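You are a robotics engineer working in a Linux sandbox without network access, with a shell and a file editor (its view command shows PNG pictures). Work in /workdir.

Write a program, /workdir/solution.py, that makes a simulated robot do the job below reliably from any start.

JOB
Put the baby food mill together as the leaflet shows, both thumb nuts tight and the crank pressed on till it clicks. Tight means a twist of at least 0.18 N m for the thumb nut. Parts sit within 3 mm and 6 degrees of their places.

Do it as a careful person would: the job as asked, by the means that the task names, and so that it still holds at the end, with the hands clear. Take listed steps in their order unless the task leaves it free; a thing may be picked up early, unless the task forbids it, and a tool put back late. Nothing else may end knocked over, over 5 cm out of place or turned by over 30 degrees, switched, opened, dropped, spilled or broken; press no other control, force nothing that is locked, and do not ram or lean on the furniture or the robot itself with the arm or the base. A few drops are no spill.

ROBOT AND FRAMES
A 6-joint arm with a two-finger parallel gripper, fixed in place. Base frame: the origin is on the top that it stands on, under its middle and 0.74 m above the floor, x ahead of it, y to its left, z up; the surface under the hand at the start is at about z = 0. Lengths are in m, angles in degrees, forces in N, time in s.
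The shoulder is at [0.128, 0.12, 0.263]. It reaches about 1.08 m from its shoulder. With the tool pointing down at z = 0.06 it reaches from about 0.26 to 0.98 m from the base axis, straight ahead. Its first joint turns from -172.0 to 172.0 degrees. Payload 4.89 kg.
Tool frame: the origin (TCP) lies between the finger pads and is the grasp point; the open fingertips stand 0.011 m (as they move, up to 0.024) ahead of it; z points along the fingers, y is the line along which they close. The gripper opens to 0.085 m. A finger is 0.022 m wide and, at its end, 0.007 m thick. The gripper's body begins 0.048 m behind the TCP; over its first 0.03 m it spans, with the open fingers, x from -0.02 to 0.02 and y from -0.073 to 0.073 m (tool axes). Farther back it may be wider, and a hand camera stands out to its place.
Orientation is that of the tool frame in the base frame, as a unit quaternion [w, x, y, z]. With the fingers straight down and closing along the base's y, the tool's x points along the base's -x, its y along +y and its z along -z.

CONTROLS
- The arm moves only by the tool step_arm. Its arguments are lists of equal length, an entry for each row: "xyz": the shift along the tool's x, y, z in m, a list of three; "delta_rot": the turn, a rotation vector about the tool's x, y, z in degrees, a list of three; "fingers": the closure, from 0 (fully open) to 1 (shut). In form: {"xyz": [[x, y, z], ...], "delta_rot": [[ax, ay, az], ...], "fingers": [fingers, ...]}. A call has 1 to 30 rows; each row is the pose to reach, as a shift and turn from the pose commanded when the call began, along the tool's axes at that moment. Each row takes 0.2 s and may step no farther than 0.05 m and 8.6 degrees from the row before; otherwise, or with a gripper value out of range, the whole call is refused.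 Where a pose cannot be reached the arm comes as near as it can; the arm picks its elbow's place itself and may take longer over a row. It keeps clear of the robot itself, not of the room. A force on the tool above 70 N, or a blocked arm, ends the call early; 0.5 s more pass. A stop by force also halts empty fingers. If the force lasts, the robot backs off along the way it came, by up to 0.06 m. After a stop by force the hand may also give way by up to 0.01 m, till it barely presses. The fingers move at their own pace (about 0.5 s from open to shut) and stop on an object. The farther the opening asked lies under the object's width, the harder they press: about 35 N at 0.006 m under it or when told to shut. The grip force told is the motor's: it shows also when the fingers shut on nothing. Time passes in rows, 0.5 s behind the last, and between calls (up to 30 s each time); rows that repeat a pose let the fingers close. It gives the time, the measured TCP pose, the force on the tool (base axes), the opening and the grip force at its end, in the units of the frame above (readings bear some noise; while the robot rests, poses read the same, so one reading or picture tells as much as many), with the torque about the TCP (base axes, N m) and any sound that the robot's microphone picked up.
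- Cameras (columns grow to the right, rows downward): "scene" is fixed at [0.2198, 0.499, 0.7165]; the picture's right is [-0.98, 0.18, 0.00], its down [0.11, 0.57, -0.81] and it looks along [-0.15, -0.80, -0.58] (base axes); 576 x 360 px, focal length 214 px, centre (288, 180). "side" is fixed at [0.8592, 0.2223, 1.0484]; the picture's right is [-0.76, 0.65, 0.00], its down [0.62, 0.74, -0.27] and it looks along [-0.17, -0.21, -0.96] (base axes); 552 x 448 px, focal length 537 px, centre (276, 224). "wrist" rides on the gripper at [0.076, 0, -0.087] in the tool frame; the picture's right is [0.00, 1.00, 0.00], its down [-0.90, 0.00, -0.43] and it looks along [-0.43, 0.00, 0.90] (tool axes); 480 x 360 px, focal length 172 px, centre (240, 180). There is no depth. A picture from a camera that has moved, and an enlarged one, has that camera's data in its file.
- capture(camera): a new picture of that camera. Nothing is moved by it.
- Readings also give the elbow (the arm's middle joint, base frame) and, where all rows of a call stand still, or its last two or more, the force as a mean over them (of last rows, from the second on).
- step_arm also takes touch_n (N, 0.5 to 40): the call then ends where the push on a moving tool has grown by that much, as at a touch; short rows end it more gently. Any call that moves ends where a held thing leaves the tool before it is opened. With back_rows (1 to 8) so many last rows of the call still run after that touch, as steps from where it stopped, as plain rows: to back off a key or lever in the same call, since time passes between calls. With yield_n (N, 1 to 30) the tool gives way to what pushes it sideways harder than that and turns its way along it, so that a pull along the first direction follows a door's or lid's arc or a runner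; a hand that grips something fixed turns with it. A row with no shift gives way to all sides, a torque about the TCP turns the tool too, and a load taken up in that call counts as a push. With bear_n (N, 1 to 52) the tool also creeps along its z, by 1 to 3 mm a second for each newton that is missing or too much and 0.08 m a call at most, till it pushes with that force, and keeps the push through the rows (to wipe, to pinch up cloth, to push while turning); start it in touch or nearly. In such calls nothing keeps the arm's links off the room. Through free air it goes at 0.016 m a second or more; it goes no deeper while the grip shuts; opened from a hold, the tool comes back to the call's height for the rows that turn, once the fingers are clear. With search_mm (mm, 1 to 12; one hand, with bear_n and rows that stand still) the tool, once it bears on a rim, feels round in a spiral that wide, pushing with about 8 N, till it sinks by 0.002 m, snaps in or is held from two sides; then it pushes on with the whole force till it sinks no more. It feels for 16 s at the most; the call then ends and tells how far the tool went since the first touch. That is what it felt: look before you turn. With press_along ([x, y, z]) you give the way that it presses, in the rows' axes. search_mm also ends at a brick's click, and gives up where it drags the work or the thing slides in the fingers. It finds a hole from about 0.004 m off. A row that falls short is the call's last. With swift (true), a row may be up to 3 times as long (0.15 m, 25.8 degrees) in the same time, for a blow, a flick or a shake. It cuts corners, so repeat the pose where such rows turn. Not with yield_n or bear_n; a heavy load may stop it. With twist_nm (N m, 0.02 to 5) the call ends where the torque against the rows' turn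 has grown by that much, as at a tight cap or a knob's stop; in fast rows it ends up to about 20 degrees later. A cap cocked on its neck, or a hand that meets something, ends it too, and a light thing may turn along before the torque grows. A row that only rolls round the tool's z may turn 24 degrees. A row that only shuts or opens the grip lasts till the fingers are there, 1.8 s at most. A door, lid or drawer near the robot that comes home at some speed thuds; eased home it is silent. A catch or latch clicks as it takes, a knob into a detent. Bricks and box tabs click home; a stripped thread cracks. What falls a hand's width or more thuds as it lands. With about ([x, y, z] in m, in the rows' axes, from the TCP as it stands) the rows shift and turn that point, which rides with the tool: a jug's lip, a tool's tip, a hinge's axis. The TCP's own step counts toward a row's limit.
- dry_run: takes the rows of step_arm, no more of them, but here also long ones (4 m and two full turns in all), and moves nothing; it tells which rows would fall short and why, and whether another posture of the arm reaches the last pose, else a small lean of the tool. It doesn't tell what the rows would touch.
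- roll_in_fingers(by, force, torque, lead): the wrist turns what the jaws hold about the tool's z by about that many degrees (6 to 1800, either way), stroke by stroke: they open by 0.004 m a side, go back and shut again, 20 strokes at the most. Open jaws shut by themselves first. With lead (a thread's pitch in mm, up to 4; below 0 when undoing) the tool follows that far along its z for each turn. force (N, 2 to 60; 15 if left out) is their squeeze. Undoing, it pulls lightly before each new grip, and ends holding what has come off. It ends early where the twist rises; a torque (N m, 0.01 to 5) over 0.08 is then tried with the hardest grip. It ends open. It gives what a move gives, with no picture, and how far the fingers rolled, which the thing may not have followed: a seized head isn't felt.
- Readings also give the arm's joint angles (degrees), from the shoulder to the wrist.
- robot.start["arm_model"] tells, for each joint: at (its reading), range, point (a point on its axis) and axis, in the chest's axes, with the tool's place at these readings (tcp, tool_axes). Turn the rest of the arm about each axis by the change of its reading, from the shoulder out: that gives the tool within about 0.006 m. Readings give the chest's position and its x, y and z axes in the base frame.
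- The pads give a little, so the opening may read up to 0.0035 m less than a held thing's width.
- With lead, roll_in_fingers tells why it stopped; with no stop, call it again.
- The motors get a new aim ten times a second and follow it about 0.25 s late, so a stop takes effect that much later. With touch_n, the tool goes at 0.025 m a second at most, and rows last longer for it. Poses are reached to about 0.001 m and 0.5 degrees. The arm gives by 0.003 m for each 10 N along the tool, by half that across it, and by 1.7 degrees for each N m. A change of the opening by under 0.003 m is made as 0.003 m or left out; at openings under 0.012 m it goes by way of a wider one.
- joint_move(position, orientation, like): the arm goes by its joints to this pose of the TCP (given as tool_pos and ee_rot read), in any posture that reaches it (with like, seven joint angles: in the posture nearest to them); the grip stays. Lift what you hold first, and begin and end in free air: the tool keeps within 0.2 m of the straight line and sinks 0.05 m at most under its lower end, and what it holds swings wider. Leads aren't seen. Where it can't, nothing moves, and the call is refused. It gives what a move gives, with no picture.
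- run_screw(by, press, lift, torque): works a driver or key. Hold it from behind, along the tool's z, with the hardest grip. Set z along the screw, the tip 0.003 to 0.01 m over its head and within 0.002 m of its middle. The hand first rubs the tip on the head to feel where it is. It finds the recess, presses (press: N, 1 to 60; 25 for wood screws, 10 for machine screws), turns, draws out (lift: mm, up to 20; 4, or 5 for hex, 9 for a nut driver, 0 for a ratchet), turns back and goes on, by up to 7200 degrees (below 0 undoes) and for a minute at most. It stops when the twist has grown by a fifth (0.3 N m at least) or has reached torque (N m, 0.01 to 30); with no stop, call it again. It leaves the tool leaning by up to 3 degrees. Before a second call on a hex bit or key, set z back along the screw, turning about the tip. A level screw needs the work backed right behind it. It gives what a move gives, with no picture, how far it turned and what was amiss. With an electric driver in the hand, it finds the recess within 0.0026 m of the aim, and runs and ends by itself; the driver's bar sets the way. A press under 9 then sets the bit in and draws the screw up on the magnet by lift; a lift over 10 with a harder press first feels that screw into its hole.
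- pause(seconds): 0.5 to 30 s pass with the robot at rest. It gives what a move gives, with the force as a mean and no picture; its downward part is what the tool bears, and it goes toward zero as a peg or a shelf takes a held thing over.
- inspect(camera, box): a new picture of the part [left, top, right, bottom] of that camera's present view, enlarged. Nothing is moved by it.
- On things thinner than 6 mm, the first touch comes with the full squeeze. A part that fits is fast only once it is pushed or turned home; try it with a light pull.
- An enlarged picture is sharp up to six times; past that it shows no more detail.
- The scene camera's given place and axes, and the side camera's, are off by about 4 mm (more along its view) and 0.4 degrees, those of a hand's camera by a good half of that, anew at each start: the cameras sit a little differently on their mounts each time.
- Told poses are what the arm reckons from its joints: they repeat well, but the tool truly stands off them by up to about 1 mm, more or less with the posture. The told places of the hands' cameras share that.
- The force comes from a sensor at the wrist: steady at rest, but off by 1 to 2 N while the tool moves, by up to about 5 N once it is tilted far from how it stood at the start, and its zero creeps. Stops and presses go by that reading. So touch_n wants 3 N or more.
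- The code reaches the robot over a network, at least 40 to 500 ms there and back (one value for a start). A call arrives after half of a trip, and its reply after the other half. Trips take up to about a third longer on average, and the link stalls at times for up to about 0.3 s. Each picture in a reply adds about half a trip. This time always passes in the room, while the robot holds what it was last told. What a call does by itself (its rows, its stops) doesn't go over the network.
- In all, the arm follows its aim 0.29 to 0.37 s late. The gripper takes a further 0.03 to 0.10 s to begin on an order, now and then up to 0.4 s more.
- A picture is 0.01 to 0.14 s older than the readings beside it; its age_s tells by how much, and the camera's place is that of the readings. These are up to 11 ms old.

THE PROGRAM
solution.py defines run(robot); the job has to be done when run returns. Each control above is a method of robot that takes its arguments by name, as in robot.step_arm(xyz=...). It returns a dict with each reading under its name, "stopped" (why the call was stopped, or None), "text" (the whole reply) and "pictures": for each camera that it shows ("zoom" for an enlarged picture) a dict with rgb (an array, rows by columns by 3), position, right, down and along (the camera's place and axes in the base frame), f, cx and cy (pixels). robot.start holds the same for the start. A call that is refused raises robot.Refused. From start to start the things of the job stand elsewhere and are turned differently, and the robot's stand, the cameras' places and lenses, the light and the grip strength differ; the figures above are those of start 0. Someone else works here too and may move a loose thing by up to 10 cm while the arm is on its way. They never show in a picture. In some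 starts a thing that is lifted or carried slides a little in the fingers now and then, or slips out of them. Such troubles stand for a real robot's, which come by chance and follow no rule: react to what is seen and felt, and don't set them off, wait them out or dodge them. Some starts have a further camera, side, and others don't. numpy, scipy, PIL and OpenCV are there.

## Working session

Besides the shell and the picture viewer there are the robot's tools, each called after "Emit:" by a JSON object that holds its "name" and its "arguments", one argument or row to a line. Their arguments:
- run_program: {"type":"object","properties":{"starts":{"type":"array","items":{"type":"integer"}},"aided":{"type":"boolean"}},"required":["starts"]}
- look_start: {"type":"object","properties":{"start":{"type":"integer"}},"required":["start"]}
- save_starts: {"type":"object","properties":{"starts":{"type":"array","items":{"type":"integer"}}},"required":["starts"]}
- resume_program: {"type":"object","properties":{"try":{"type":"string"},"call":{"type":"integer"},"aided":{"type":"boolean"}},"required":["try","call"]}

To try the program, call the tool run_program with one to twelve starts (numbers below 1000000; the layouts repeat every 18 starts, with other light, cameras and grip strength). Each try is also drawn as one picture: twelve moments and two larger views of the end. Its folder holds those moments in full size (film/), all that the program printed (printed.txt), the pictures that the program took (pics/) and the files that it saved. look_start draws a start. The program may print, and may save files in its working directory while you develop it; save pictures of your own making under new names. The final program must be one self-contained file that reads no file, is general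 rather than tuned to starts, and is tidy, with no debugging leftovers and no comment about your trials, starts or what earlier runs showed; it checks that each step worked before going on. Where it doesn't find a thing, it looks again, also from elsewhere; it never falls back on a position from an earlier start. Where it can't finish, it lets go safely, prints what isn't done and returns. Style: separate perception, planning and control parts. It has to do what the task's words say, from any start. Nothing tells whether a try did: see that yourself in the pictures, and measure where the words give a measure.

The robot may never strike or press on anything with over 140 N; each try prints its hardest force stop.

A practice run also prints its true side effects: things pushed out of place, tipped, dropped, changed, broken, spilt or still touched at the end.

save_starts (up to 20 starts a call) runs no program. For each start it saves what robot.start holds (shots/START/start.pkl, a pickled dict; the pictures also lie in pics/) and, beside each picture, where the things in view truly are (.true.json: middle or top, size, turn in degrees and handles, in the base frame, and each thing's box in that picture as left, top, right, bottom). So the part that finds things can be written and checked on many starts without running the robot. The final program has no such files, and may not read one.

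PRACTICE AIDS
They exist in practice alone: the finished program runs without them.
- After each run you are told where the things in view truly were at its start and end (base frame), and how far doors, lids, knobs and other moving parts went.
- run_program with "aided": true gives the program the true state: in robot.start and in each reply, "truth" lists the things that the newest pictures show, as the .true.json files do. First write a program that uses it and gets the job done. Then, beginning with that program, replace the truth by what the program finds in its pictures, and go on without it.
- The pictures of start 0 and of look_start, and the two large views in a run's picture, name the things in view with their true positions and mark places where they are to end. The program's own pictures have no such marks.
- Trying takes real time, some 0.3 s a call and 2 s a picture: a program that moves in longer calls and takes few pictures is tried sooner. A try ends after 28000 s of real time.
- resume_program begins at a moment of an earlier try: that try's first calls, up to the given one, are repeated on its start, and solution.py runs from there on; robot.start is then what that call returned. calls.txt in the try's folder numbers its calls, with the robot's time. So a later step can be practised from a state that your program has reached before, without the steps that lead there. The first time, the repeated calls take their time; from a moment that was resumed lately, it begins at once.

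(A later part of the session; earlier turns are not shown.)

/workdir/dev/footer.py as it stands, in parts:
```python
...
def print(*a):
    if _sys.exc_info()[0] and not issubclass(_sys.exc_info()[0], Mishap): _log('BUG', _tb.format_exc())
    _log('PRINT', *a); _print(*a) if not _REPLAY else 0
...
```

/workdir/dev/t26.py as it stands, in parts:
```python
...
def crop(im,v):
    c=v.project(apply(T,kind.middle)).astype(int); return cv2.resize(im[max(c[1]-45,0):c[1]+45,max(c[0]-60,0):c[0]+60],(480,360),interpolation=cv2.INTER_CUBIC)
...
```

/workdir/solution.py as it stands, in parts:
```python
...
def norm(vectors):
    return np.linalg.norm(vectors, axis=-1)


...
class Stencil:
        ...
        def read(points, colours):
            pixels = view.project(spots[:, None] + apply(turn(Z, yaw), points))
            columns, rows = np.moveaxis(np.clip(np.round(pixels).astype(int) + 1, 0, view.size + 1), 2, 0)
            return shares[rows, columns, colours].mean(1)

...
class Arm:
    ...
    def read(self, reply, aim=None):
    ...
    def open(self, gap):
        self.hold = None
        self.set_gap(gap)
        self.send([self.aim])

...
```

```bash
cd /workdir/dev; cat src/35_find.py; sh build.sh final; wc -l ../solution.py; python -m pyflakes ../solution.py 2>&1 | head; grep -n "open(\|pickle\|truth" ../solution.py
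```

```text
# =====================================================================================
# Perception: finding things by their colours
# =====================================================================================

FURNITURE = 0.175
GRAIN = 0.025


def wood_chroma(view):
    """The chroma of the table's wood in a view, or None if too little of it shows."""
    warmth, yellowness = np.moveaxis(view.chroma, 2, 0)
    wood = (warmth > 0.08) & (warmth < 0.45) & (yellowness > 0.2) & (yellowness < 0.7) & (view.brightness > 60)
    return np.median(view.chroma[wood], 0) if wood.mean() > 0.15 else None


def colour_shares(view, wood):
    """For each pixel, how pale, green and orange it is beside the wood, and how unlike the wood at all."""
    redder, yellower = np.moveaxis(view.chroma - wood, 2, 0)
    lit = ramp(view.brightness, 20, 40)
    orange = ramp(redder, 0.08, 0.18)
    green = ramp(-redder, 0.10, 0.22) * ramp(yellower, -0.14, -0.06)
    pale = ramp(-yellower, 0.06, 0.14) * (1 - orange)
    shares = np.dstack([pale, green, orange]) * lit[:, :, None]
    return np.dstack([shares, np.maximum(shares.max(2), 1 - lit)]).astype(np.float32)


def absence(view, thing):
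    """The share of a thing's shape in which a view shows the bare table or a colour that is not the thing's."""
    canvas = view.paint(thing.kind.mesh, thing.pose)
    shown = (canvas >= 0) & view.uncovered()
    shares = view.colours[shown]
    own, dark = shares[np.arange(len(shares)), canvas[shown]], shares[:, 3] - shares[:, :3].max(1)
    return (1 - np.maximum(own, dark)).sum() / max((canvas >= 0).sum(), 1)


def low_space():
    """Points that fill the space in the arm's reach, from the table's top up to the height of furniture."""
    line = np.arange(-1.2, 1.2, GRAIN)
    points = np.array(np.meshgrid(line, line, np.arange(FURNITURE, 0, -GRAIN))).reshape(3, -1).T
    return points[norm(points) < 1.2]


def not_seen_through(view, points):
    """Those of the points behind which a view does not show the bare table or the floor."""
    bare = (view.colours[:, :, 3] < 0.3) & (view.paint(view.hand, view.tool) < 0)
    bare = np.pad(cv2.erode(np.uint8(bare), np.ones((5, 5))), 1)
    seen = apply(inverse(view.pose), points)
    columns, rows = np.clip(view.pixels(seen) + 1.5, 0, view.size + 1).astype(int).T
    return points[(bare[rows, columns] == 0) | (seen[:, 2] < NEAR)]


def likeness(view, kind, pose):
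    """How well a thing's colours fill its shape and stop at its border (up to 1), and how much of it shows."""
    canvas, free = view.paint(kind.mesh, pose), view.uncovered()
    body = canvas >= 0
    shown = view.holds(view.project(apply(pose, kind.cloud))).mean() * (body & free).sum() / max(body.sum(), 1)
    distance = cv2.distanceTransform(np.uint8(~body), cv2.DIST_L2, 3)
    width = np.clip(0.006 * view.f / norm(pose[:3, 3] - view.pose[:3, 3]), 3, 14)
    border = (distance > 1) & (distance <= 1 + width) & free
    if shown < 0.1 or not border.any():
        return 0.0, shown
    filled = [view.colours[(canvas == colour) & free, colour].mean() for colour in np.unique(canvas[body & free])]
    if kind.marks:
        filled.append(view.sample(view.colours, view.project(apply(pose, [kind.marks])))[..., GREEN].mean())
    return float(np.mean(filled) - view.colours[border, 3].mean()), shown


class Stencil:
    """Points on the top of a resting thing and round it, to be laid over a view at many places at once."""

    def __init__(self, kind, rest, count=60):
        spacing = kind.size / 40
        points, triangles = kind.mesh.scatter(spacing)
        points = apply(rest, points)
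        to_camera = inverse(shift(z=5) @ DOWN)
        top = kind.mesh.normals[kind.mesh.owners[triangles]] @ rest[2, :3] > 0.3
        top[top] = ~hidden(apply(to_camera, points[top]), kind.mesh.front_triangles(to_camera @ rest)[0])
        points, colours = points[top], kind.mesh.colours[triangles[top]]
        margin = max(0.007, 2.5 * spacing)
        chance = np.random.default_rng(0)
        around = chance.uniform(points.min(0) - 2 * margin, points.max(0) + 2 * margin, (60 * count, 3))
        distance, nearest = cKDTree(points[:, :2]).query(around[:, :2])
        around[:, 2] = points[nearest, 2]
        self.around = around[np.abs(distance - margin) < 0.2 * margin][:count]
        chosen = chance.permutation(len(points))[:count]
        marks = apply(rest, np.reshape(kind.marks * (count // 8), (-1, 3)))
        self.points = np.concatenate([points[chosen], marks])
        self.colours = np.concatenate([colours[chosen], np.full(len(marks), GREEN)])

    def scores(self, view, shares, spots, yaw):
        """The likeness at each spot; shares is the view's colour image, padded with an empty border."""
        def read(points, colours):
            pixels = view.project(spots[:, None] + apply(turn(Z, yaw), points))
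            columns, rows = np.moveaxis(np.clip(np.round(pixels).astype(int) + 1, 0, view.size + 1), 2, 0)
            return shares[rows, columns, colours].mean(1)

        return read(self.points, self.colours) - read(self.around, 3)


def coloured_spots(view, stencil, spots):
    """Those spots at which the view shows the stencil's colours, with plain table near enough."""
    pixels = view.project(spots + [0, 0, np.median(stencil.points[:, 2])])
    inside = view.holds(pixels)
    spots, (columns, rows) = spots[inside], pixels[inside].astype(int).T
    scale = view.f / norm(spots - view.pose[:3, 3])
    coloured = (view.colours[:, :, np.unique(stencil.colours)].max(2) > 0.4) & view.uncovered()
    to_colour, to_table = (cv2.distanceTransform(np.uint8(~mask), cv2.DIST_L2, 3)[rows, columns]
                           for mask in (coloured, view.colours[:, :, 3] < 0.4))
    return spots[(to_colour < norm(stencil.points[:, :2]).min() * scale + 3)
                 & (to_table < 1.5 * norm(stencil.around[:, :2]).min() * scale + 3)]


def proposals(view, kind, centre, radius, count=4):
    """The likeliest poses, best first, of a thing standing or lying within a radius of a point on the table."""
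    line = np.arange(-radius, radius, np.clip(kind.size / 25, 0.004, 0.015))
    grid = centre + np.array(np.meshgrid(line, line, [0.0])).reshape(3, -1).T
    grid = grid[norm(grid - centre) < radius]
    shares = np.pad(view.colours * view.uncovered()[:, :, None], ((1, 1), (1, 1), (0, 0)))
    found = []
    for index, rest in enumerate(rest for rest in kind.rests if tilt_of(rest) < 135):
        stencil = Stencil(kind, rest)
        spots = coloured_spots(view, stencil, grid)
        period = 360 if index else kind.period
        yaws = np.arange(0, period or 1, 6 if kind.size > 0.1 else 15)
        scores = np.array([stencil.scores(view, shares, spots, yaw) for yaw in yaws])
        for _ in range(count):
            if not scores.size or scores.max() < 0.15:
                break
            turned, spot = np.unravel_index(scores.argmax(), scores.shape)
            found.append(shift(*spots[spot]) @ turn(Z, yaws[turned]) @ rest)
            alike = np.abs(wrap(yaws - yaws[turned], period or 360)) < 35
            scores[np.ix_(alike, norm(spots - spots[spot]) < max(0.012, kind.size / 5))] = -1
    scored = [(*likeness(view, kind, pose), pose) for pose in found]
    scored = [(score - tilt_of(pose) / 600, pose) for score, shown, pose in scored if score > 0.25 and shown > 0.35]
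    return [pose for _, pose in sorted(scored, key=lambda pair: -pair[0])[:count]]


def fit_resting(views, kind, pose, doubt, freely=False):
    """Refine the pose of a resting thing that is known to about the doubt (m); freely, its height and tilt as well."""
    angle = np.clip(np.degrees(2 * doubt / kind.size), 1, 12)
    level = np.abs(pose[2, :3]).max() > 0.9999
    height, tilt = (doubt, angle) if freely else (0.0006, 0) if level else (0.0006, 0.6)
    reaches = np.geomspace(1.5 * doubt, 0.001, 5 if doubt > 0.003 else 3)
    return refine(kind.mesh, pose, views, shift(*apply(pose, kind.middle)),
                  [doubt, doubt, height, tilt, tilt, angle], reaches)


def fit_turning(view, kind, pose, doubt):
    """Refine the pose of a resting thing. A finned one fits fairly well at any yaw, so that is sought by colour."""
    pose, fit = fit_resting([view], kind, pose, doubt)
    if not (kind.finned and 0.45 < fit.support < 0.88):
        return pose, fit
    turned = [pose @ turn(Z, yaw) for yaw in range(-88, 90, 4)]
    likeliest = max(turned, key=lambda guess: likeness(view, kind, guess)[0])
    other, other_fit = fit_resting([view], kind, likeliest, 0.004)
    better = other_fit.support * other_fit.points > fit.support * fit.points
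    return (other, other_fit) if better else (pose, fit)
2062 ../solution.py
python3.13: No module named pyflakes
1604:    def open(self, gap):
1611:        self.open(0.0)
1789:            self.arm.open(grasp.width + SPARE_GAP)
1801:        self.arm.open(self.width + SPARE_GAP)
```

```bash
cd /workdir; python - <<'E'
import ast,re,collections
s=open('solution.py').read(); t=ast.parse(s)
defs=set()
for n in ast.walk(t):
    if isinstance(n,(ast.FunctionDef,ast.ClassDef)): defs.add(n.name)
for n in t.body:
    if isinstance(n,ast.Assign):
        for x in n.targets:
            for y in ast.walk(x):
                if isinstance(y,ast.Name): defs.add(y.id)
    if isinstance(n,(ast.Import,ast.ImportFrom)):
        for a in n.names: defs.add(a.asname or a.name)
print([d for d in defs if len(re.findall(r'\b'+d+r'\b',s))<2])
E
tail -5 solution.py; cp solution.py dev/o/final_040.py
```

```text
[]
    if persist("looking round", 3, lambda: job.scout.survey(job.mill)):
        left = list(itertools.dropwhile(job.do, STEPS))
    persist("emptying the hand", 3, job.handler.clear_hand)
    persist("clearing away", 3, job.handler.withdraw)
    print("Not done: " + ", ".join(step.name for step in left) if left else "The mill is put together.")
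```

Emit:
{"name": "run_program", "arguments": {
  "starts": [430,431,432,433,434,435,436,437,438,439,440,441]
}}

```text
start 430: the program ran to its end; ended at 1271 s after 449 calls; force stops 0; side effects: none; picture: runs/040_start430/film.png
truly, at the start (base frame, m): food mill pot middle [0.638, 0.066, 0.071], turned 69.0 degrees; mill hopper middle [0.963, -0.133, 0.033], turned 127.0 degrees; sieve disc middle [0.858, -0.34, 0.009], turned -89.0 degrees; mill paddle middle [0.74, -0.263, 0.044], turned 41.0 degrees; pressure sleeve middle [0.751, -0.149, 0.015], turned -86.0 degrees; bridge bar middle [0.841, -0.177, 0.004], turned 135.0 degrees; thumb nut middle [0.705, -0.125, 0.008], turned -57.0 degrees; thumb nut middle [0.951, -0.284, 0.008], turned -53.0 degrees; mill crank middle [0.812, -0.049, 0.011], turned -99.0 degrees
truly, at the end (base frame, m): food mill pot middle [0.636, 0.067, 0.071], turned 69.0 degrees; mill hopper middle [0.636, 0.067, 0.091], turned -111.0 degrees; sieve disc middle [0.637, 0.067, 0.071], turned 14.0 degrees; mill paddle middle [0.637, 0.067, 0.108], turned 68.0 degrees; pressure sleeve middle [0.637, 0.067, 0.109], turned -112.0 degrees; bridge bar middle [0.636, 0.066, 0.128], turned -111.0 degrees; thumb nut middle [0.666, 0.143, 0.14], turned 13.0 degrees; thumb nut middle [0.607, -0.01, 0.14], turned -45.0 degrees; mill crank middle [0.646, 0.089, 0.158], turned 69.0 degrees; food mill leaflet middle [0.434, -0.123, 0.133], turned 132.0 degrees
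sieve disc in the hopper: the sieve disc is not where it was
bridge bar on the studs: the part slipped out of the fingers
crank pressed on: the part slipped out of the fingers
The mill is put together.

start 431: the program ran to its end; ended at 873 s after 359 calls; force stops 0; side effects: none; picture: runs/040_start431/film.png
truly, at the start (base frame, m): food mill pot middle [0.577, -0.045, 0.071], turned -127.0 degrees; mill hopper middle [0.918, -0.245, 0.033], turned 136.0 degrees; sieve disc middle [0.819, -0.447, 0.009], turned -78.0 degrees; mill paddle middle [0.707, -0.379, 0.044], turned 22.0 degrees; pressure sleeve middle [0.723, -0.296, 0.015], turned -96.0 degrees; bridge bar middle [0.806, -0.283, 0.004], turned 135.0 degrees; thumb nut middle [0.682, -0.244, 0.008], turned -67.0 degrees; thumb nut middle [0.904, -0.378, 0.008], turned -43.0 degrees; mill crank middle [0.786, -0.142, 0.02], turned -117.0 degrees; food mill leaflet middle [0.352, -0.205, 0.133], turned 121.0 degrees
truly, at the end (base frame, m): food mill pot middle [0.575, -0.044, 0.071], turned -127.0 degrees; mill hopper middle [0.576, -0.044, 0.091], turned -128.0 degrees; sieve disc middle [0.576, -0.044, 0.071], turned -43.0 degrees; mill paddle middle [0.576, -0.044, 0.108], turned 51.0 degrees; pressure sleeve middle [0.576, -0.044, 0.109], turned -84.0 degrees; bridge bar middle [0.576, -0.044, 0.128], turned -128.0 degrees; thumb nut middle [0.625, 0.021, 0.14], turned 19.0 degrees; thumb nut middle [0.525, -0.109, 0.14], turned -40.0 degrees; mill crank middle [0.561, -0.063, 0.158], turned -128.0 degrees; food mill leaflet middle [0.352, -0.205, 0.133], turned 121.0 degrees
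the bridge bar caught on its way down
the bridge bar caught on its way down
The mill is put together.

start 432: the program ran to its end; ended at 918 s after 343 calls; force stops 0; side effects: none; picture: runs/040_start432/film.png
truly, at the start (base frame, m): food mill pot middle [0.627, 0.085, 0.071], turned 140.0 degrees; mill hopper middle [0.923, -0.068, 0.033], turned 134.0 degrees; sieve disc middle [0.847, -0.315, 0.009], turned -174.0 degrees; mill paddle middle [0.706, -0.223, 0.044], turned 37.0 degrees; pressure sleeve middle [0.81, -0.209, 0.015], turned 146.0 degrees; bridge bar middle [0.806, -0.141, 0.004], turned 135.0 degrees; thumb nut middle [0.664, -0.108, 0.008], turned 122.0 degrees; thumb nut middle [0.903, -0.233, 0.008], turned -45.0 degrees; mill crank middle [0.793, 0.006, 0.02], turned -137.0 degrees; food mill leaflet middle [0.383, -0.076, 0.133], turned 146.0 degrees
truly, at the end (base frame, m): food mill pot middle [0.626, 0.085, 0.071], turned 140.0 degrees; mill hopper middle [0.626, 0.086, 0.091], turned 140.0 degrees; sieve disc middle [0.627, 0.086, 0.071], turned -130.0 degrees; mill paddle middle [0.627, 0.086, 0.108], turned 139.0 degrees; pressure sleeve middle [0.627, 0.086, 0.109], turned 108.0 degrees; bridge bar middle [0.626, 0.086, 0.128], turned 140.0 degrees; thumb nut middle [0.689, 0.033, 0.14], turned 89.0 degrees; thumb nut middle [0.562, 0.138, 0.14], turned -63.0 degrees; mill crank middle [0.608, 0.102, 0.158], turned 140.0 degrees; food mill leaflet middle [0.383, -0.076, 0.133], turned 146.0 degrees
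The mill is put together.

start 433: the program ran to its end; ended at 898 s after 369 calls; force stops 0; side effects: none; picture: runs/040_start433/film.png
truly, at the start (base frame, m): food mill pot middle [0.573, 0.067, 0.071], turned -31.0 degrees; mill hopper middle [0.937, -0.089, 0.033], turned -58.0 degrees; sieve disc middle [0.83, -0.304, 0.009], turned -59.0 degrees; mill paddle middle [0.711, -0.236, 0.044], turned 61.0 degrees; pressure sleeve middle [0.652, -0.177, 0.015], turned 124.0 degrees; bridge bar middle [0.761, -0.12, 0.004], turned 131.0 degrees; thumb nut middle [0.701, -0.149, 0.008], turned 83.0 degrees; thumb nut middle [0.892, -0.227, 0.008], turned -20.0 degrees; mill crank middle [0.791, -0.017, 0.02], turned -135.0 degrees; food mill leaflet middle [0.363, -0.162, 0.133], turned 142.0 degrees
truly, at the end (base frame, m): food mill pot middle [0.571, 0.066, 0.071], turned -31.0 degrees; mill hopper middle [0.571, 0.066, 0.091], turned -31.0 degrees; sieve disc middle [0.571, 0.066, 0.071], turned -12.0 degrees; mill paddle middle [0.572, 0.066, 0.108], turned 148.0 degrees; pressure sleeve middle [0.572, 0.066, 0.109], turned 148.0 degrees; bridge bar middle [0.571, 0.066, 0.128], turned 149.0 degrees; thumb nut middle [0.642, 0.025, 0.14], turned 73.0 degrees; thumb nut middle [0.501, 0.108, 0.14], turned -48.0 degrees; mill crank middle [0.551, 0.078, 0.158], turned 149.0 degrees
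sieve disc in the hopper: the sieve disc is not where it was
The mill is put together.

start 434: the program ran to its end; ended at 941 s after 371 calls; force stops 0; side effects: none; picture: runs/040_start434/film.png
truly, at the start (base frame, m): food mill pot middle [0.582, 0.028, 0.071], turned 51.0 degrees; mill hopper middle [0.909, -0.158, 0.033], turned 143.0 degrees; sieve disc middle [0.852, -0.382, 0.009], turned 136.0 degrees; mill paddle middle [0.726, -0.308, 0.044], turned 33.0 degrees; pressure sleeve middle [0.687, -0.238, 0.015], turned -169.0 degrees; bridge bar middle [0.766, -0.197, 0.004], turned 136.0 degrees; thumb nut middle [0.665, -0.176, 0.008], turned 91.0 degrees; thumb nut middle [0.879, -0.305, 0.008], turned -44.0 degrees; mill crank middle [0.73, -0.038, 0.011], turned 23.0 degrees
truly, at the end (base frame, m): food mill pot middle [0.579, 0.029, 0.071], turned 51.0 degrees; mill hopper middle [0.579, 0.029, 0.091], turned -129.0 degrees; sieve disc middle [0.58, 0.03, 0.071], turned -162.0 degrees; mill paddle middle [0.579, 0.03, 0.108], turned 49.0 degrees; pressure sleeve middle [0.58, 0.029, 0.109], turned -144.0 degrees; bridge bar middle [0.579, 0.03, 0.128], turned -129.0 degrees; thumb nut middle [0.631, 0.093, 0.14], turned 109.0 degrees; thumb nut middle [0.527, -0.035, 0.14], turned -66.0 degrees; mill crank middle [0.595, 0.048, 0.158], turned 51.0 degrees
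the thumb nut caught on its way down
the thumb nut caught on its way down
the thumb nut caught on its way down
The mill is put together.

start 435: the program ran to its end; ended at 842 s after 350 calls; force stops 0; side effects: none; picture: runs/040_start435/film.png
truly, at the start (base frame, m): food mill pot middle [0.524, -0.298, 0.071], turned 106.0 degrees; mill hopper middle [0.573, -0.662, 0.033], turned 86.0 degrees; sieve disc middle [0.334, -0.755, 0.009], turned -175.0 degrees; mill paddle middle [0.332, -0.646, 0.044], turned 1.0 degrees; pressure sleeve middle [0.391, -0.589, 0.015], turned 113.0 degrees; bridge bar middle [0.47, -0.62, 0.004], turned 90.0 degrees; thumb nut middle [0.391, -0.536, 0.008], turned -76.0 degrees; thumb nut middle [0.426, -0.695, 0.008], turned -89.0 degrees; mill crank middle [0.548, -0.525, 0.02], turned 176.0 degrees
truly, at the end (base frame, m): food mill pot middle [0.523, -0.297, 0.071], turned 107.0 degrees; mill hopper middle [0.524, -0.297, 0.091], turned 106.0 degrees; sieve disc middle [0.525, -0.297, 0.071], turned -78.0 degrees; mill paddle middle [0.524, -0.297, 0.108], turned 106.0 degrees; pressure sleeve middle [0.524, -0.298, 0.109], turned 145.0 degrees; bridge bar middle [0.524, -0.298, 0.128], turned 107.0 degrees; thumb nut middle [0.547, -0.376, 0.14], turned -97.0 degrees; thumb nut middle [0.5, -0.219, 0.14], turned -104.0 degrees; mill crank middle [0.517, -0.274, 0.158], turned 107.0 degrees
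The mill is put together.

start 436: the program ran to its end; ended at 1056 s after 452 calls; force stops 0; side effects: none; picture: runs/040_start436/film.png
truly, at the start (base frame, m): food mill pot middle [0.642, 0.078, 0.071], turned -145.0 degrees; mill hopper middle [0.916, -0.117, 0.033], turned 135.0 degrees; sieve disc middle [0.791, -0.327, 0.009], turned 175.0 degrees; mill paddle middle [0.741, -0.221, 0.044], turned 39.0 degrees; pressure sleeve middle [0.829, -0.238, 0.015], turned -163.0 degrees; bridge bar middle [0.806, -0.141, 0.004], turned 135.0 degrees; thumb nut middle [0.695, -0.149, 0.008], turned 141.0 degrees; thumb nut middle [0.905, -0.25, 0.008], turned 62.0 degrees; mill crank middle [0.82, -0.004, 0.011], turned -127.0 degrees; food mill leaflet middle [0.405, -0.096, 0.133], turned 133.0 degrees
truly, at the end (base frame, m): food mill pot middle [0.641, 0.077, 0.071], turned -145.0 degrees; mill hopper middle [0.641, 0.077, 0.091], turned -145.0 degrees; sieve disc middle [0.642, 0.077, 0.071], turned -139.0 degrees; mill paddle middle [0.642, 0.077, 0.108], turned 33.0 degrees; pressure sleeve middle [0.642, 0.077, 0.109], turned -149.0 degrees; bridge bar middle [0.642, 0.077, 0.128], turned -145.0 degrees; thumb nut middle [0.708, 0.125, 0.14], turned -164.0 degrees; thumb nut middle [0.574, 0.03, 0.14], turned 136.0 degrees; mill crank middle [0.662, 0.091, 0.158], turned 35.0 degrees; food mill leaflet middle [0.405, -0.096, 0.133], turned 133.0 degrees
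the thumb nut caught on its way down
the thumb nut caught on its way down
the thumb nut caught on its way down
crank pressed on: the part slipped out of the fingers
the crank caught on its way down
The mill is put together.

start 437: the program ran to its end; ended at 845 s after 364 calls; force stops 0; side effects: none; picture: runs/040_start437/film.png
truly, at the start (base frame, m): food mill pot middle [0.641, 0.059, 0.071], turned 26.0 degrees; mill hopper middle [0.967, -0.129, 0.033], turned 136.0 degrees; sieve disc middle [0.855, -0.348, 0.009], turned -152.0 degrees; mill paddle middle [0.761, -0.262, 0.044], turned 54.0 degrees; pressure sleeve middle [0.748, -0.183, 0.015], turned -165.0 degrees; bridge bar middle [0.836, -0.18, 0.004], turned 133.0 degrees; thumb nut middle [0.667, -0.185, 0.008], turned -175.0 degrees; thumb nut middle [0.947, -0.272, 0.008], turned -54.0 degrees; mill crank middle [0.825, -0.043, 0.02], turned -121.0 degrees; food mill leaflet middle [0.5, -0.241, 0.133], turned 134.0 degrees
truly, at the end (base frame, m): food mill pot middle [0.639, 0.059, 0.071], turned 25.0 degrees; mill hopper middle [0.639, 0.058, 0.091], turned -155.0 degrees; sieve disc middle [0.639, 0.058, 0.071], turned -133.0 degrees; mill paddle middle [0.639, 0.058, 0.108], turned 24.0 degrees; pressure sleeve middle [0.639, 0.058, 0.109], turned -149.0 degrees; bridge bar middle [0.639, 0.058, 0.128], turned -155.0 degrees; thumb nut middle [0.714, 0.094, 0.14], turned -145.0 degrees; thumb nut middle [0.565, 0.024, 0.14], turned -30.0 degrees; mill crank middle [0.617, 0.048, 0.158], turned -155.0 degrees
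bridge bar on the studs: the fingers met something on their way to the bridge bar
the thumb nut caught on its way down
The mill is put together.

start 438: the program ran to its end; ended at 896 s after 339 calls; force stops 0; side effects: none; picture: runs/040_start438/film.png
truly, at the start (base frame, m): food mill pot middle [0.631, -0.041, 0.071], turned -14.0 degrees; mill hopper middle [0.945, -0.197, 0.033], turned 141.0 degrees; sieve disc middle [0.85, -0.425, 0.009], turned -166.0 degrees; mill paddle middle [0.79, -0.299, 0.044], turned 49.0 degrees; pressure sleeve middle [0.737, -0.209, 0.015], turned -167.0 degrees; bridge bar middle [0.841, -0.248, 0.004], turned 135.0 degrees; thumb nut middle [0.719, -0.261, 0.008], turned -48.0 degrees; thumb nut middle [0.944, -0.36, 0.008], turned -32.0 degrees; mill crank middle [0.826, -0.102, 0.02], turned -121.0 degrees
truly, at the end (base frame, m): food mill pot middle [0.629, -0.041, 0.071], turned -14.0 degrees; mill hopper middle [0.629, -0.041, 0.091], turned 166.0 degrees; sieve disc middle [0.63, -0.041, 0.071], turned -173.0 degrees; mill paddle middle [0.63, -0.041, 0.108], turned -14.0 degrees; pressure sleeve middle [0.63, -0.042, 0.109], turned 172.0 degrees; bridge bar middle [0.63, -0.041, 0.128], turned 166.0 degrees; thumb nut middle [0.709, -0.061, 0.14], turned -38.0 degrees; thumb nut middle [0.55, -0.021, 0.14], turned -23.0 degrees; mill crank middle [0.607, -0.036, 0.158], turned 166.0 degrees; food mill leaflet middle [0.398, -0.159, 0.133], turned 130.0 degrees
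The mill is put together.

start 439: the program ran to its end; ended at 913 s after 395 calls; force stops 0; side effects: none; picture: runs/040_start439/film.png
truly, at the start (base frame, m): food mill pot middle [0.588, 0.105, 0.071], turned 86.0 degrees; mill hopper middle [0.913, -0.095, 0.033], turned 135.0 degrees; sieve disc middle [0.801, -0.318, 0.009], turned -39.0 degrees; mill paddle middle [0.714, -0.22, 0.044], turned 46.0 degrees; pressure sleeve middle [0.623, -0.107, 0.015], turned 116.0 degrees; bridge bar middle [0.81, -0.149, 0.004], turned 135.0 degrees; thumb nut middle [0.691, -0.074, 0.008], turned 47.0 degrees; thumb nut middle [0.892, -0.264, 0.008], turned -46.0 degrees; mill crank middle [0.784, -0.008, 0.02], turned -136.0 degrees; food mill leaflet middle [0.369, -0.149, 0.133], turned 136.0 degrees
truly, at the end (base frame, m): food mill pot middle [0.587, 0.106, 0.071], turned 86.0 degrees; mill hopper middle [0.587, 0.106, 0.091], turned 86.0 degrees; sieve disc middle [0.588, 0.106, 0.071], turned -42.0 degrees; mill paddle middle [0.588, 0.106, 0.108], turned 85.0 degrees; pressure sleeve middle [0.588, 0.106, 0.109], turned 138.0 degrees; bridge bar middle [0.588, 0.106, 0.128], turned -94.0 degrees; thumb nut middle [0.593, 0.187, 0.14], turned 156.0 degrees; thumb nut middle [0.581, 0.024, 0.14], turned -142.0 degrees; mill crank middle [0.586, 0.082, 0.158], turned -95.0 degrees
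the thumb nut caught on its way down
the thumb nut caught on its way down
the thumb nut caught on its way down
the thumb nut caught on its way down
the thumb nut caught on its way down
The mill is put together.

start 440: the program ran to its end; ended at 969 s after 360 calls; force stops 0; side effects: none; picture: runs/040_start440/film.png
truly, at the start (base frame, m): food mill pot middle [0.628, -0.02, 0.071], turned 24.0 degrees; mill hopper middle [0.958, -0.203, 0.033], turned 134.0 degrees; sieve disc middle [0.853, -0.425, 0.009], turned -69.0 degrees; mill paddle middle [0.763, -0.351, 0.044], turned 39.0 degrees; pressure sleeve middle [0.74, -0.25, 0.015], turned -107.0 degrees; bridge bar middle [0.825, -0.244, 0.004], turned 133.0 degrees; thumb nut middle [0.726, -0.156, 0.008], turned 47.0 degrees; thumb nut middle [0.944, -0.34, 0.008], turned 81.0 degrees; mill crank middle [0.811, -0.1, 0.011], turned 43.0 degrees; food mill leaflet middle [0.41, -0.246, 0.133], turned 129.0 degrees
truly, at the end (base frame, m): food mill pot middle [0.627, -0.02, 0.071], turned 23.0 degrees; mill hopper middle [0.627, -0.021, 0.091], turned -157.0 degrees; sieve disc middle [0.628, -0.021, 0.071], turned -68.0 degrees; mill paddle middle [0.628, -0.021, 0.108], turned 22.0 degrees; pressure sleeve middle [0.628, -0.02, 0.109], turned -83.0 degrees; bridge bar middle [0.628, -0.02, 0.128], turned -157.0 degrees; thumb nut middle [0.703, 0.012, 0.14], turned 66.0 degrees; thumb nut middle [0.552, -0.052, 0.14], turned 58.0 degrees; mill crank middle [0.65, -0.011, 0.158], turned 23.0 degrees
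The mill is put together.

start 441: the program ran to its end; ended at 766 s after 331 calls; force stops 0; side effects: none; picture: runs/040_start441/film.png
truly, at the start (base frame, m): food mill pot middle [0.597, 0.052, 0.071], turned 24.0 degrees; mill hopper middle [0.949, -0.12, 0.033], turned 130.0 degrees; sieve disc middle [0.863, -0.345, 0.009], turned -32.0 degrees; mill paddle middle [0.803, -0.26, 0.044], turned 57.0 degrees; pressure sleeve middle [0.746, -0.09, 0.015], turned -177.0 degrees; bridge bar middle [0.841, -0.177, 0.004], turned 135.0 degrees; thumb nut middle [0.709, -0.243, 0.008], turned -109.0 degrees; thumb nut middle [0.946, -0.281, 0.008], turned -30.0 degrees; mill crank middle [0.819, -0.045, 0.02], turned -115.0 degrees; food mill leaflet middle [0.395, -0.123, 0.133], turned 136.0 degrees
truly, at the end (base frame, m): food mill pot middle [0.595, 0.053, 0.071], turned 23.0 degrees; mill hopper middle [0.595, 0.053, 0.091], turned -157.0 degrees; sieve disc middle [0.596, 0.053, 0.071], turned -20.0 degrees; mill paddle middle [0.596, 0.053, 0.108], turned 22.0 degrees; pressure sleeve middle [0.596, 0.053, 0.109], turned -131.0 degrees; bridge bar middle [0.595, 0.053, 0.128], turned -157.0 degrees; thumb nut middle [0.67, 0.085, 0.14], turned -65.0 degrees; thumb nut middle [0.519, 0.02, 0.14], turned 3.0 degrees; mill crank middle [0.573, 0.043, 0.158], turned -157.0 degrees; food mill leaflet middle [0.395, -0.123, 0.133], turned 136.0 degrees
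The mill is put together.
```

```bash
cd /workdir; cmp solution.py dev/o/final_040.py && echo same; ls runs/040_start430 runs/040_start430/film; for d in runs/040_*; do echo "== $d"; cat $d/printed.txt | sort | uniq -c; done; grep -n "roll_in\|bear" runs/040_start430/calls.txt | cut -c1-260 | head
```

```text
same
runs/040_start430:
calls.txt
film
film.png
pics
printed.txt
solution.py

runs/040_start430/film:
00_0s.png
01_39s.png
02_79s.png
03_122s.png
04_183s.png
05_256s.png
06_357s.png
07_511s.png
08_770s.png
09_952s.png
10_1115s.png
11_1271s.png
== runs/040_start430
      1 The mill is put together.
      1 bridge bar on the studs: the part slipped out of the fingers
      1 crank pressed on: the part slipped out of the fingers
      1 sieve disc in the hopper: the sieve disc is not where it was
== runs/040_start431
      1 The mill is put together.
      2 the bridge bar caught on its way down
== runs/040_start432
      1 The mill is put together.
== runs/040_start433
      1 The mill is put together.
      1 sieve disc in the hopper: the sieve disc is not where it was
== runs/040_start434
      1 The mill is put together.
      3 the thumb nut caught on its way down
== runs/040_start435
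      1 The mill is put together.
== runs/040_start436
      1 The mill is put together.
      1 crank pressed on: the part slipped out of the fingers
      1 the crank caught on its way down
      3 the thumb nut caught on its way down
== runs/040_start437
      1 The mill is put together.
      1 bridge bar on the studs: the fingers met something on their way to the bridge bar
      1 the thumb nut caught on its way down
== runs/040_start438
      1 The mill is put together.
== runs/040_start439
      1 The mill is put together.
      5 the thumb nut caught on its way down
== runs/040_start440
      1 The mill is put together.
== runs/040_start441
      1 The mill is put together.
308:308 664.3 s roll_in_fingers
309:309 717.9 s roll_in_fingers
310:310 770.4 s roll_in_fingers
311:311 783.2 s roll_in_fingers
348:348 900.7 s roll_in_fingers
349:349 951.7 s roll_in_fingers
350:350 1003.1 s roll_in_fingers
351:351 1015.7 s roll_in_fingers
```

View /workdir/runs/040_start430/film.png

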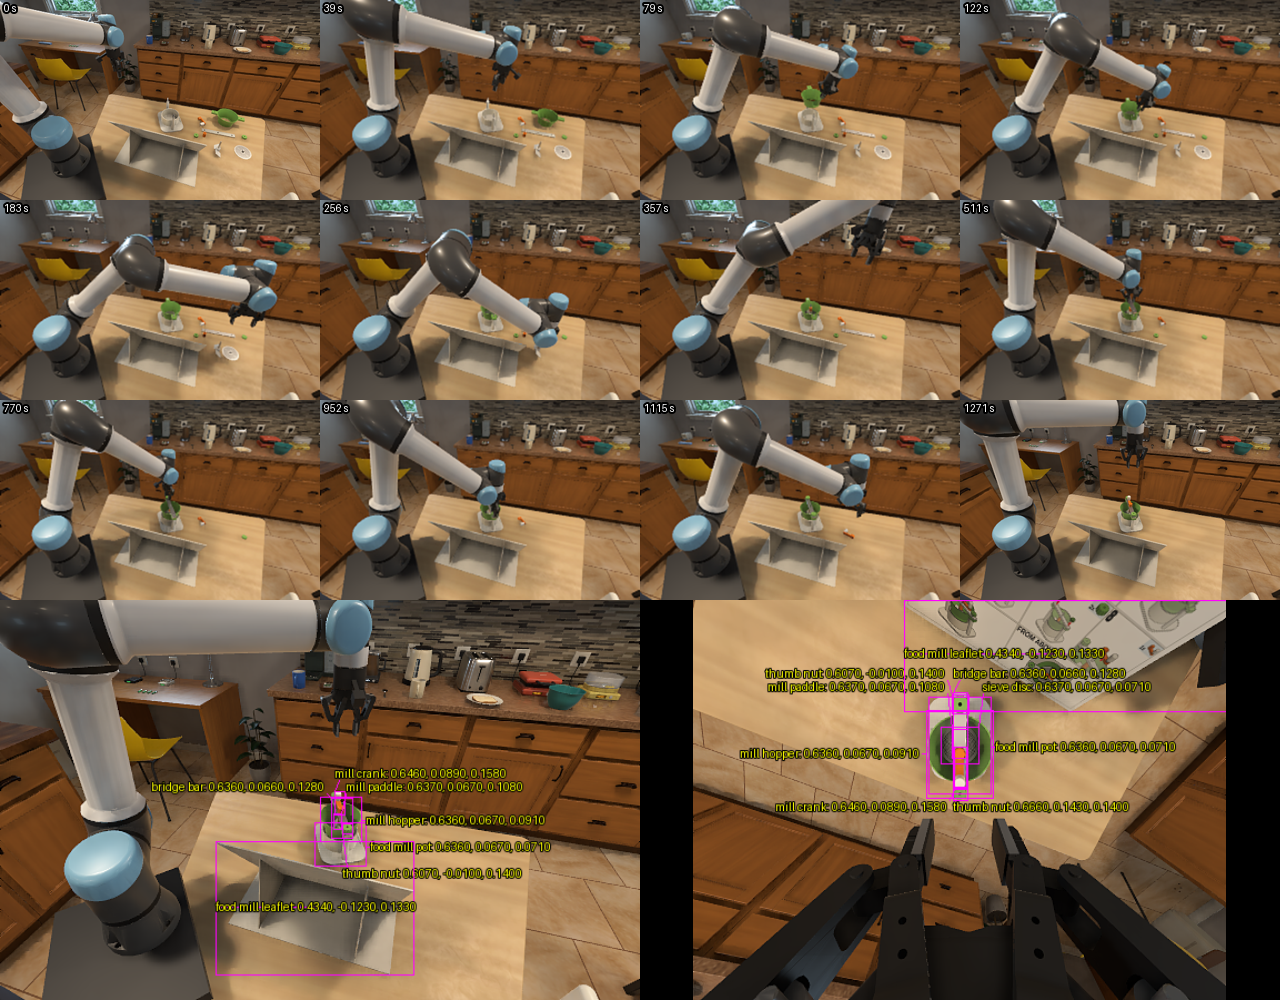

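```bash
cd /workdir/dev; cat > chk040.py <<'E'
import numpy as np
# start: pot at start (x,y,yaw); at end: pot, hopper, disc, paddle, sleeve, bar, nut, nut, crank (x,y,z,yaw), mm
D={430:((638,66,69),[(636,67,71,69),(636,67,91,-111),(637,67,71,14),(637,67,108,68),(637,67,109,-112),(636,66,128,-111),(666,143,140,13),(607,-10,140,-45),(646,89,158,69)]),
431:((577,-45,-127),[(575,-44,71,-127),(576,-44,91,-128),(576,-44,71,0),(576,-44,108,51),(576,-44,109,0),(576,-44,128,-128),(625,21,140,0),(525,-109,140,0),(561,-63,158,-128)]),
432:((627,85,140),[(626,85,71,140),(626,86,91,140),(627,86,71,0),(627,86,108,139),(627,86,109,0),(626,86,128,140),(689,33,140,0),(562,138,140,0),(608,102,158,140)]),
433:((573,67,-31),[(571,66,71,-31),(571,66,91,-31),(571,66,71,0),(572,66,108,148),(572,66,109,0),(571,66,128,149),(642,25,140,0),(501,108,140,0),(551,78,158,149)]),
434:((582,28,51),[(579,29,71,51),(579,29,91,-129),(580,30,71,0),(579,30,108,49),(580,29,109,0),(579,30,128,-129),(631,93,140,0),(527,-35,140,0),(595,48,158,51)]),
435:((524,-298,106),[(523,-297,71,107),(524,-297,91,106),(525,-297,71,0),(524,-297,108,106),(524,-298,109,0),(524,-298,128,107),(547,-376,140,0),(500,-219,140,0),(517,-274,158,107)]),
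436:((642,78,-145),[(641,77,71,-145),(641,77,91,-145),(642,77,71,0),(642,77,108,33),(642,77,109,0),(642,77,128,-145),(708,125,140,0),(574,30,140,0),(662,91,158,35)]),
437:((641,59,26),[(639,59,71,25),(639,58,91,-155),(639,58,71,0),(639,58,108,24),(639,58,109,0),(639,58,128,-155),(714,94,140,0),(565,24,140,0),(617,48,158,-155)]),
438:((631,-41,-14),[(629,-41,71,-14),(629,-41,91,166),(630,-41,71,0),(630,-41,108,-14),(630,-42,109,0),(630,-41,128,166),(709,-61,140,0),(550,-21,140,0),(607,-36,158,166)]),
439:((588,105,86),[(587,106,71,86),(587,106,91,86),(588,106,71,0),(588,106,108,85),(588,106,109,0),(588,106,128,-94),(593,187,140,0),(581,24,140,0),(586,82,158,-95)]),
440:((628,-20,24),[(627,-20,71,23),(627,-21,91,-157),(628,-21,71,0),(628,-21,108,22),(628,-20,109,0),(628,-20,128,-157),(703,12,140,0),(552,-52,140,0),(650,-11,158,23)]),
441:((597,52,24),[(595,53,71,23),(595,53,91,-157),(596,53,71,0),(596,53,108,22),(596,53,109,0),(595,53,128,-157),(670,85,140,0),(519,20,140,0),(573,43,158,-157)])}
Z=[91.5,71,108,109,128,140,140,158]; R=[0,0,0,0,0,82,82,24.25]
for s,(p0,E) in D.items():
    E=np.array(E,float); p=E[0]; a=np.radians(p[3]); u=np.array([np.cos(a),np.sin(a)])
    off=[min(np.linalg.norm([*(e[:2]-p[:2]-k*r*u),e[2]-z]) for k in (1,-1)) for e,r,z in zip(E[1:],R,Z)]
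    yaw=[abs((E[i,3]-p[3]+90)%180-90) for i in (1,3,6,9-1)]
    print(s,'worst offset %.1f mm, worst yaw %.0f deg, pot moved %.1f mm / %.0f deg'%(max(off),max(yaw),np.hypot(*(p[:2]-p0[:2])),abs(p[3]-p0[2])))
E
python chk040.py; cd ..; python - <<'E'
from PIL import Image
ims=[Image.open(f'runs/040_start{s}/film.png').crop((0,600,640,1000)).resize((400,250)) for s in range(430,442)]
o=Image.new('RGB',(1600,750))
for i,m in enumerate(ims): o.paste(m,(i%4*400,i//4*250))
o.save('dev/ends040.png')
E
grep -n "#" solution.py | grep -v "=====" | cut -c1-130; awk 'length>120' solution.py | wc -l
```

```text
430 worst offset 1.5 mm, worst yaw 56 deg, pot moved 2.2 mm / 0 deg
431 worst offset 1.1 mm, worst yaw 53 deg, pot moved 2.2 mm / 0 deg
432 worst offset 1.5 mm, worst yaw 40 deg, pot moved 1.0 mm / 0 deg
433 worst offset 1.4 mm, worst yaw 31 deg, pot moved 2.2 mm / 0 deg
434 worst offset 1.4 mm, worst yaw 51 deg, pot moved 3.2 mm / 0 deg
435 worst offset 2.0 mm, worst yaw 73 deg, pot moved 1.4 mm / 1 deg
436 worst offset 1.1 mm, worst yaw 35 deg, pot moved 1.4 mm / 0 deg
437 worst offset 1.1 mm, worst yaw 25 deg, pot moved 2.0 mm / 1 deg
438 worst offset 1.8 mm, worst yaw 14 deg, pot moved 2.0 mm / 0 deg
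439 worst offset 1.0 mm, worst yaw 86 deg, pot moved 1.4 mm / 0 deg
440 worst offset 1.4 mm, worst yaw 23 deg, pot moved 1.0 mm / 1 deg
441 worst offset 1.1 mm, worst yaw 23 deg, pot moved 2.2 mm / 1 deg
25:# Geometry: a pose is a 4 x 4 matrix; lengths are in m and angles in degrees
214:# Models: the hand, the parts of the mill, and the leaflet's steps
517:# Perception: pictures, and fitting a mesh's edges to them
719:# Perception: finding things by their colours
878:# Perception: finding a part that has fallen, however it lies
1052:# Perception: what is known of the things, kept up to date with the wrist camera
1250:# Planning: postures, clearances, paths and grasps
1524:# Control: moving the arm and the fingers
1638:# The job: keeping track of the things, handling them, and the leaflet's steps
0
```

View /workdir/dev/ends040.png

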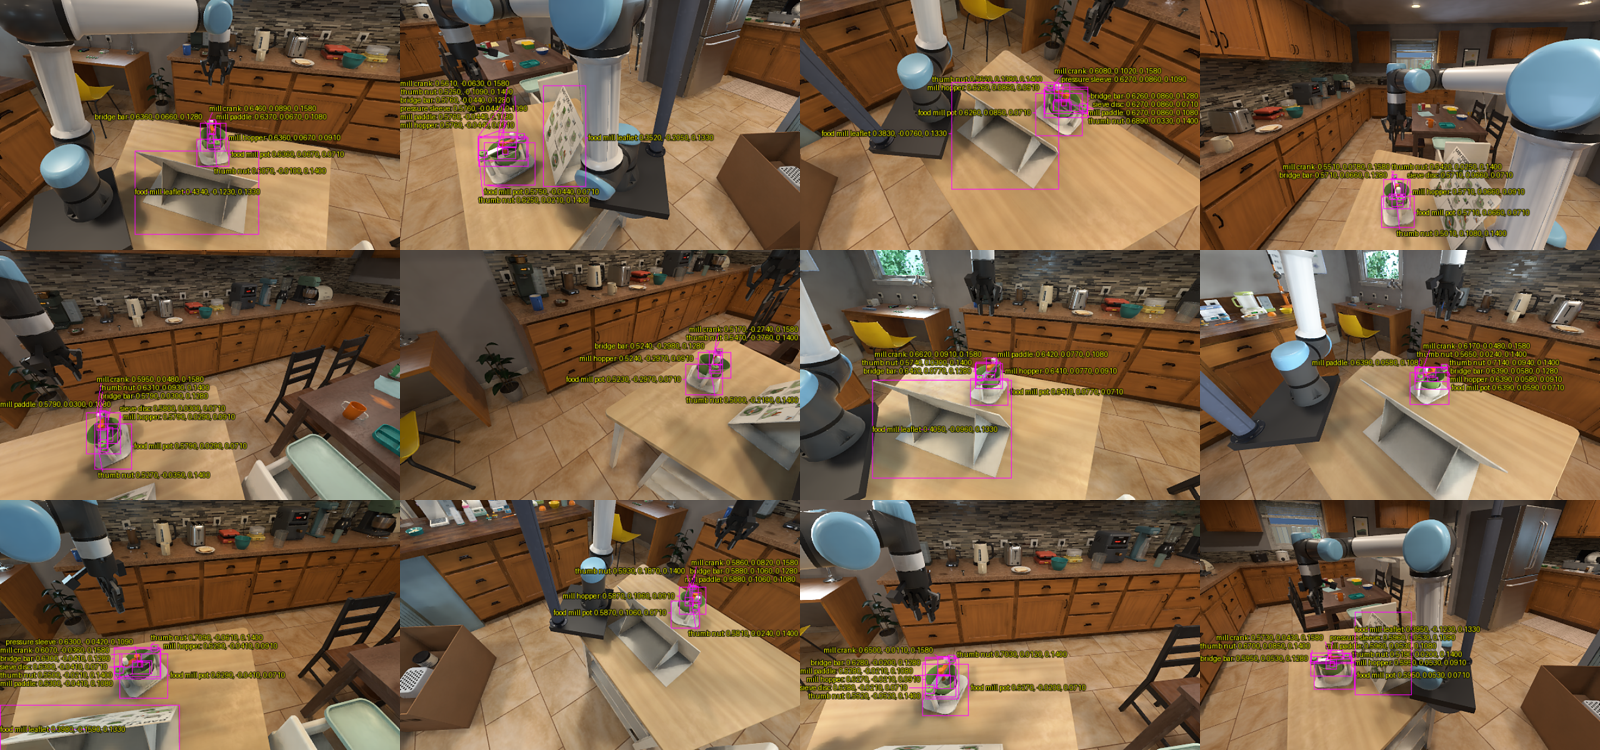

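```bash
cd /workdir/dev; sed -i 's/for i in (1,3,6,9-1)/for i in (1,3,5,8)/' chk040.py; python chk040.py; cd ..; cmp solution.py runs/040_start441/solution.py && echo "solution.py is the build that was run"
```

```text
430 worst offset 1.5 mm, worst yaw 1 deg, pot moved 2.2 mm / 0 deg
431 worst offset 1.1 mm, worst yaw 2 deg, pot moved 2.2 mm / 0 deg
432 worst offset 1.5 mm, worst yaw 1 deg, pot moved 1.0 mm / 0 deg
433 worst offset 1.4 mm, worst yaw 1 deg, pot moved 2.2 mm / 0 deg
434 worst offset 1.4 mm, worst yaw 2 deg, pot moved 3.2 mm / 0 deg
435 worst offset 2.0 mm, worst yaw 1 deg, pot moved 1.4 mm / 1 deg
436 worst offset 1.1 mm, worst yaw 2 deg, pot moved 1.4 mm / 0 deg
437 worst offset 1.1 mm, worst yaw 1 deg, pot moved 2.0 mm / 1 deg
438 worst offset 1.8 mm, worst yaw 0 deg, pot moved 2.0 mm / 0 deg
439 worst offset 1.0 mm, worst yaw 1 deg, pot moved 1.4 mm / 0 deg
440 worst offset 1.4 mm, worst yaw 1 deg, pot moved 1.0 mm / 1 deg
441 worst offset 1.1 mm, worst yaw 1 deg, pot moved 2.2 mm / 1 deg
solution.py is the build that was run
```

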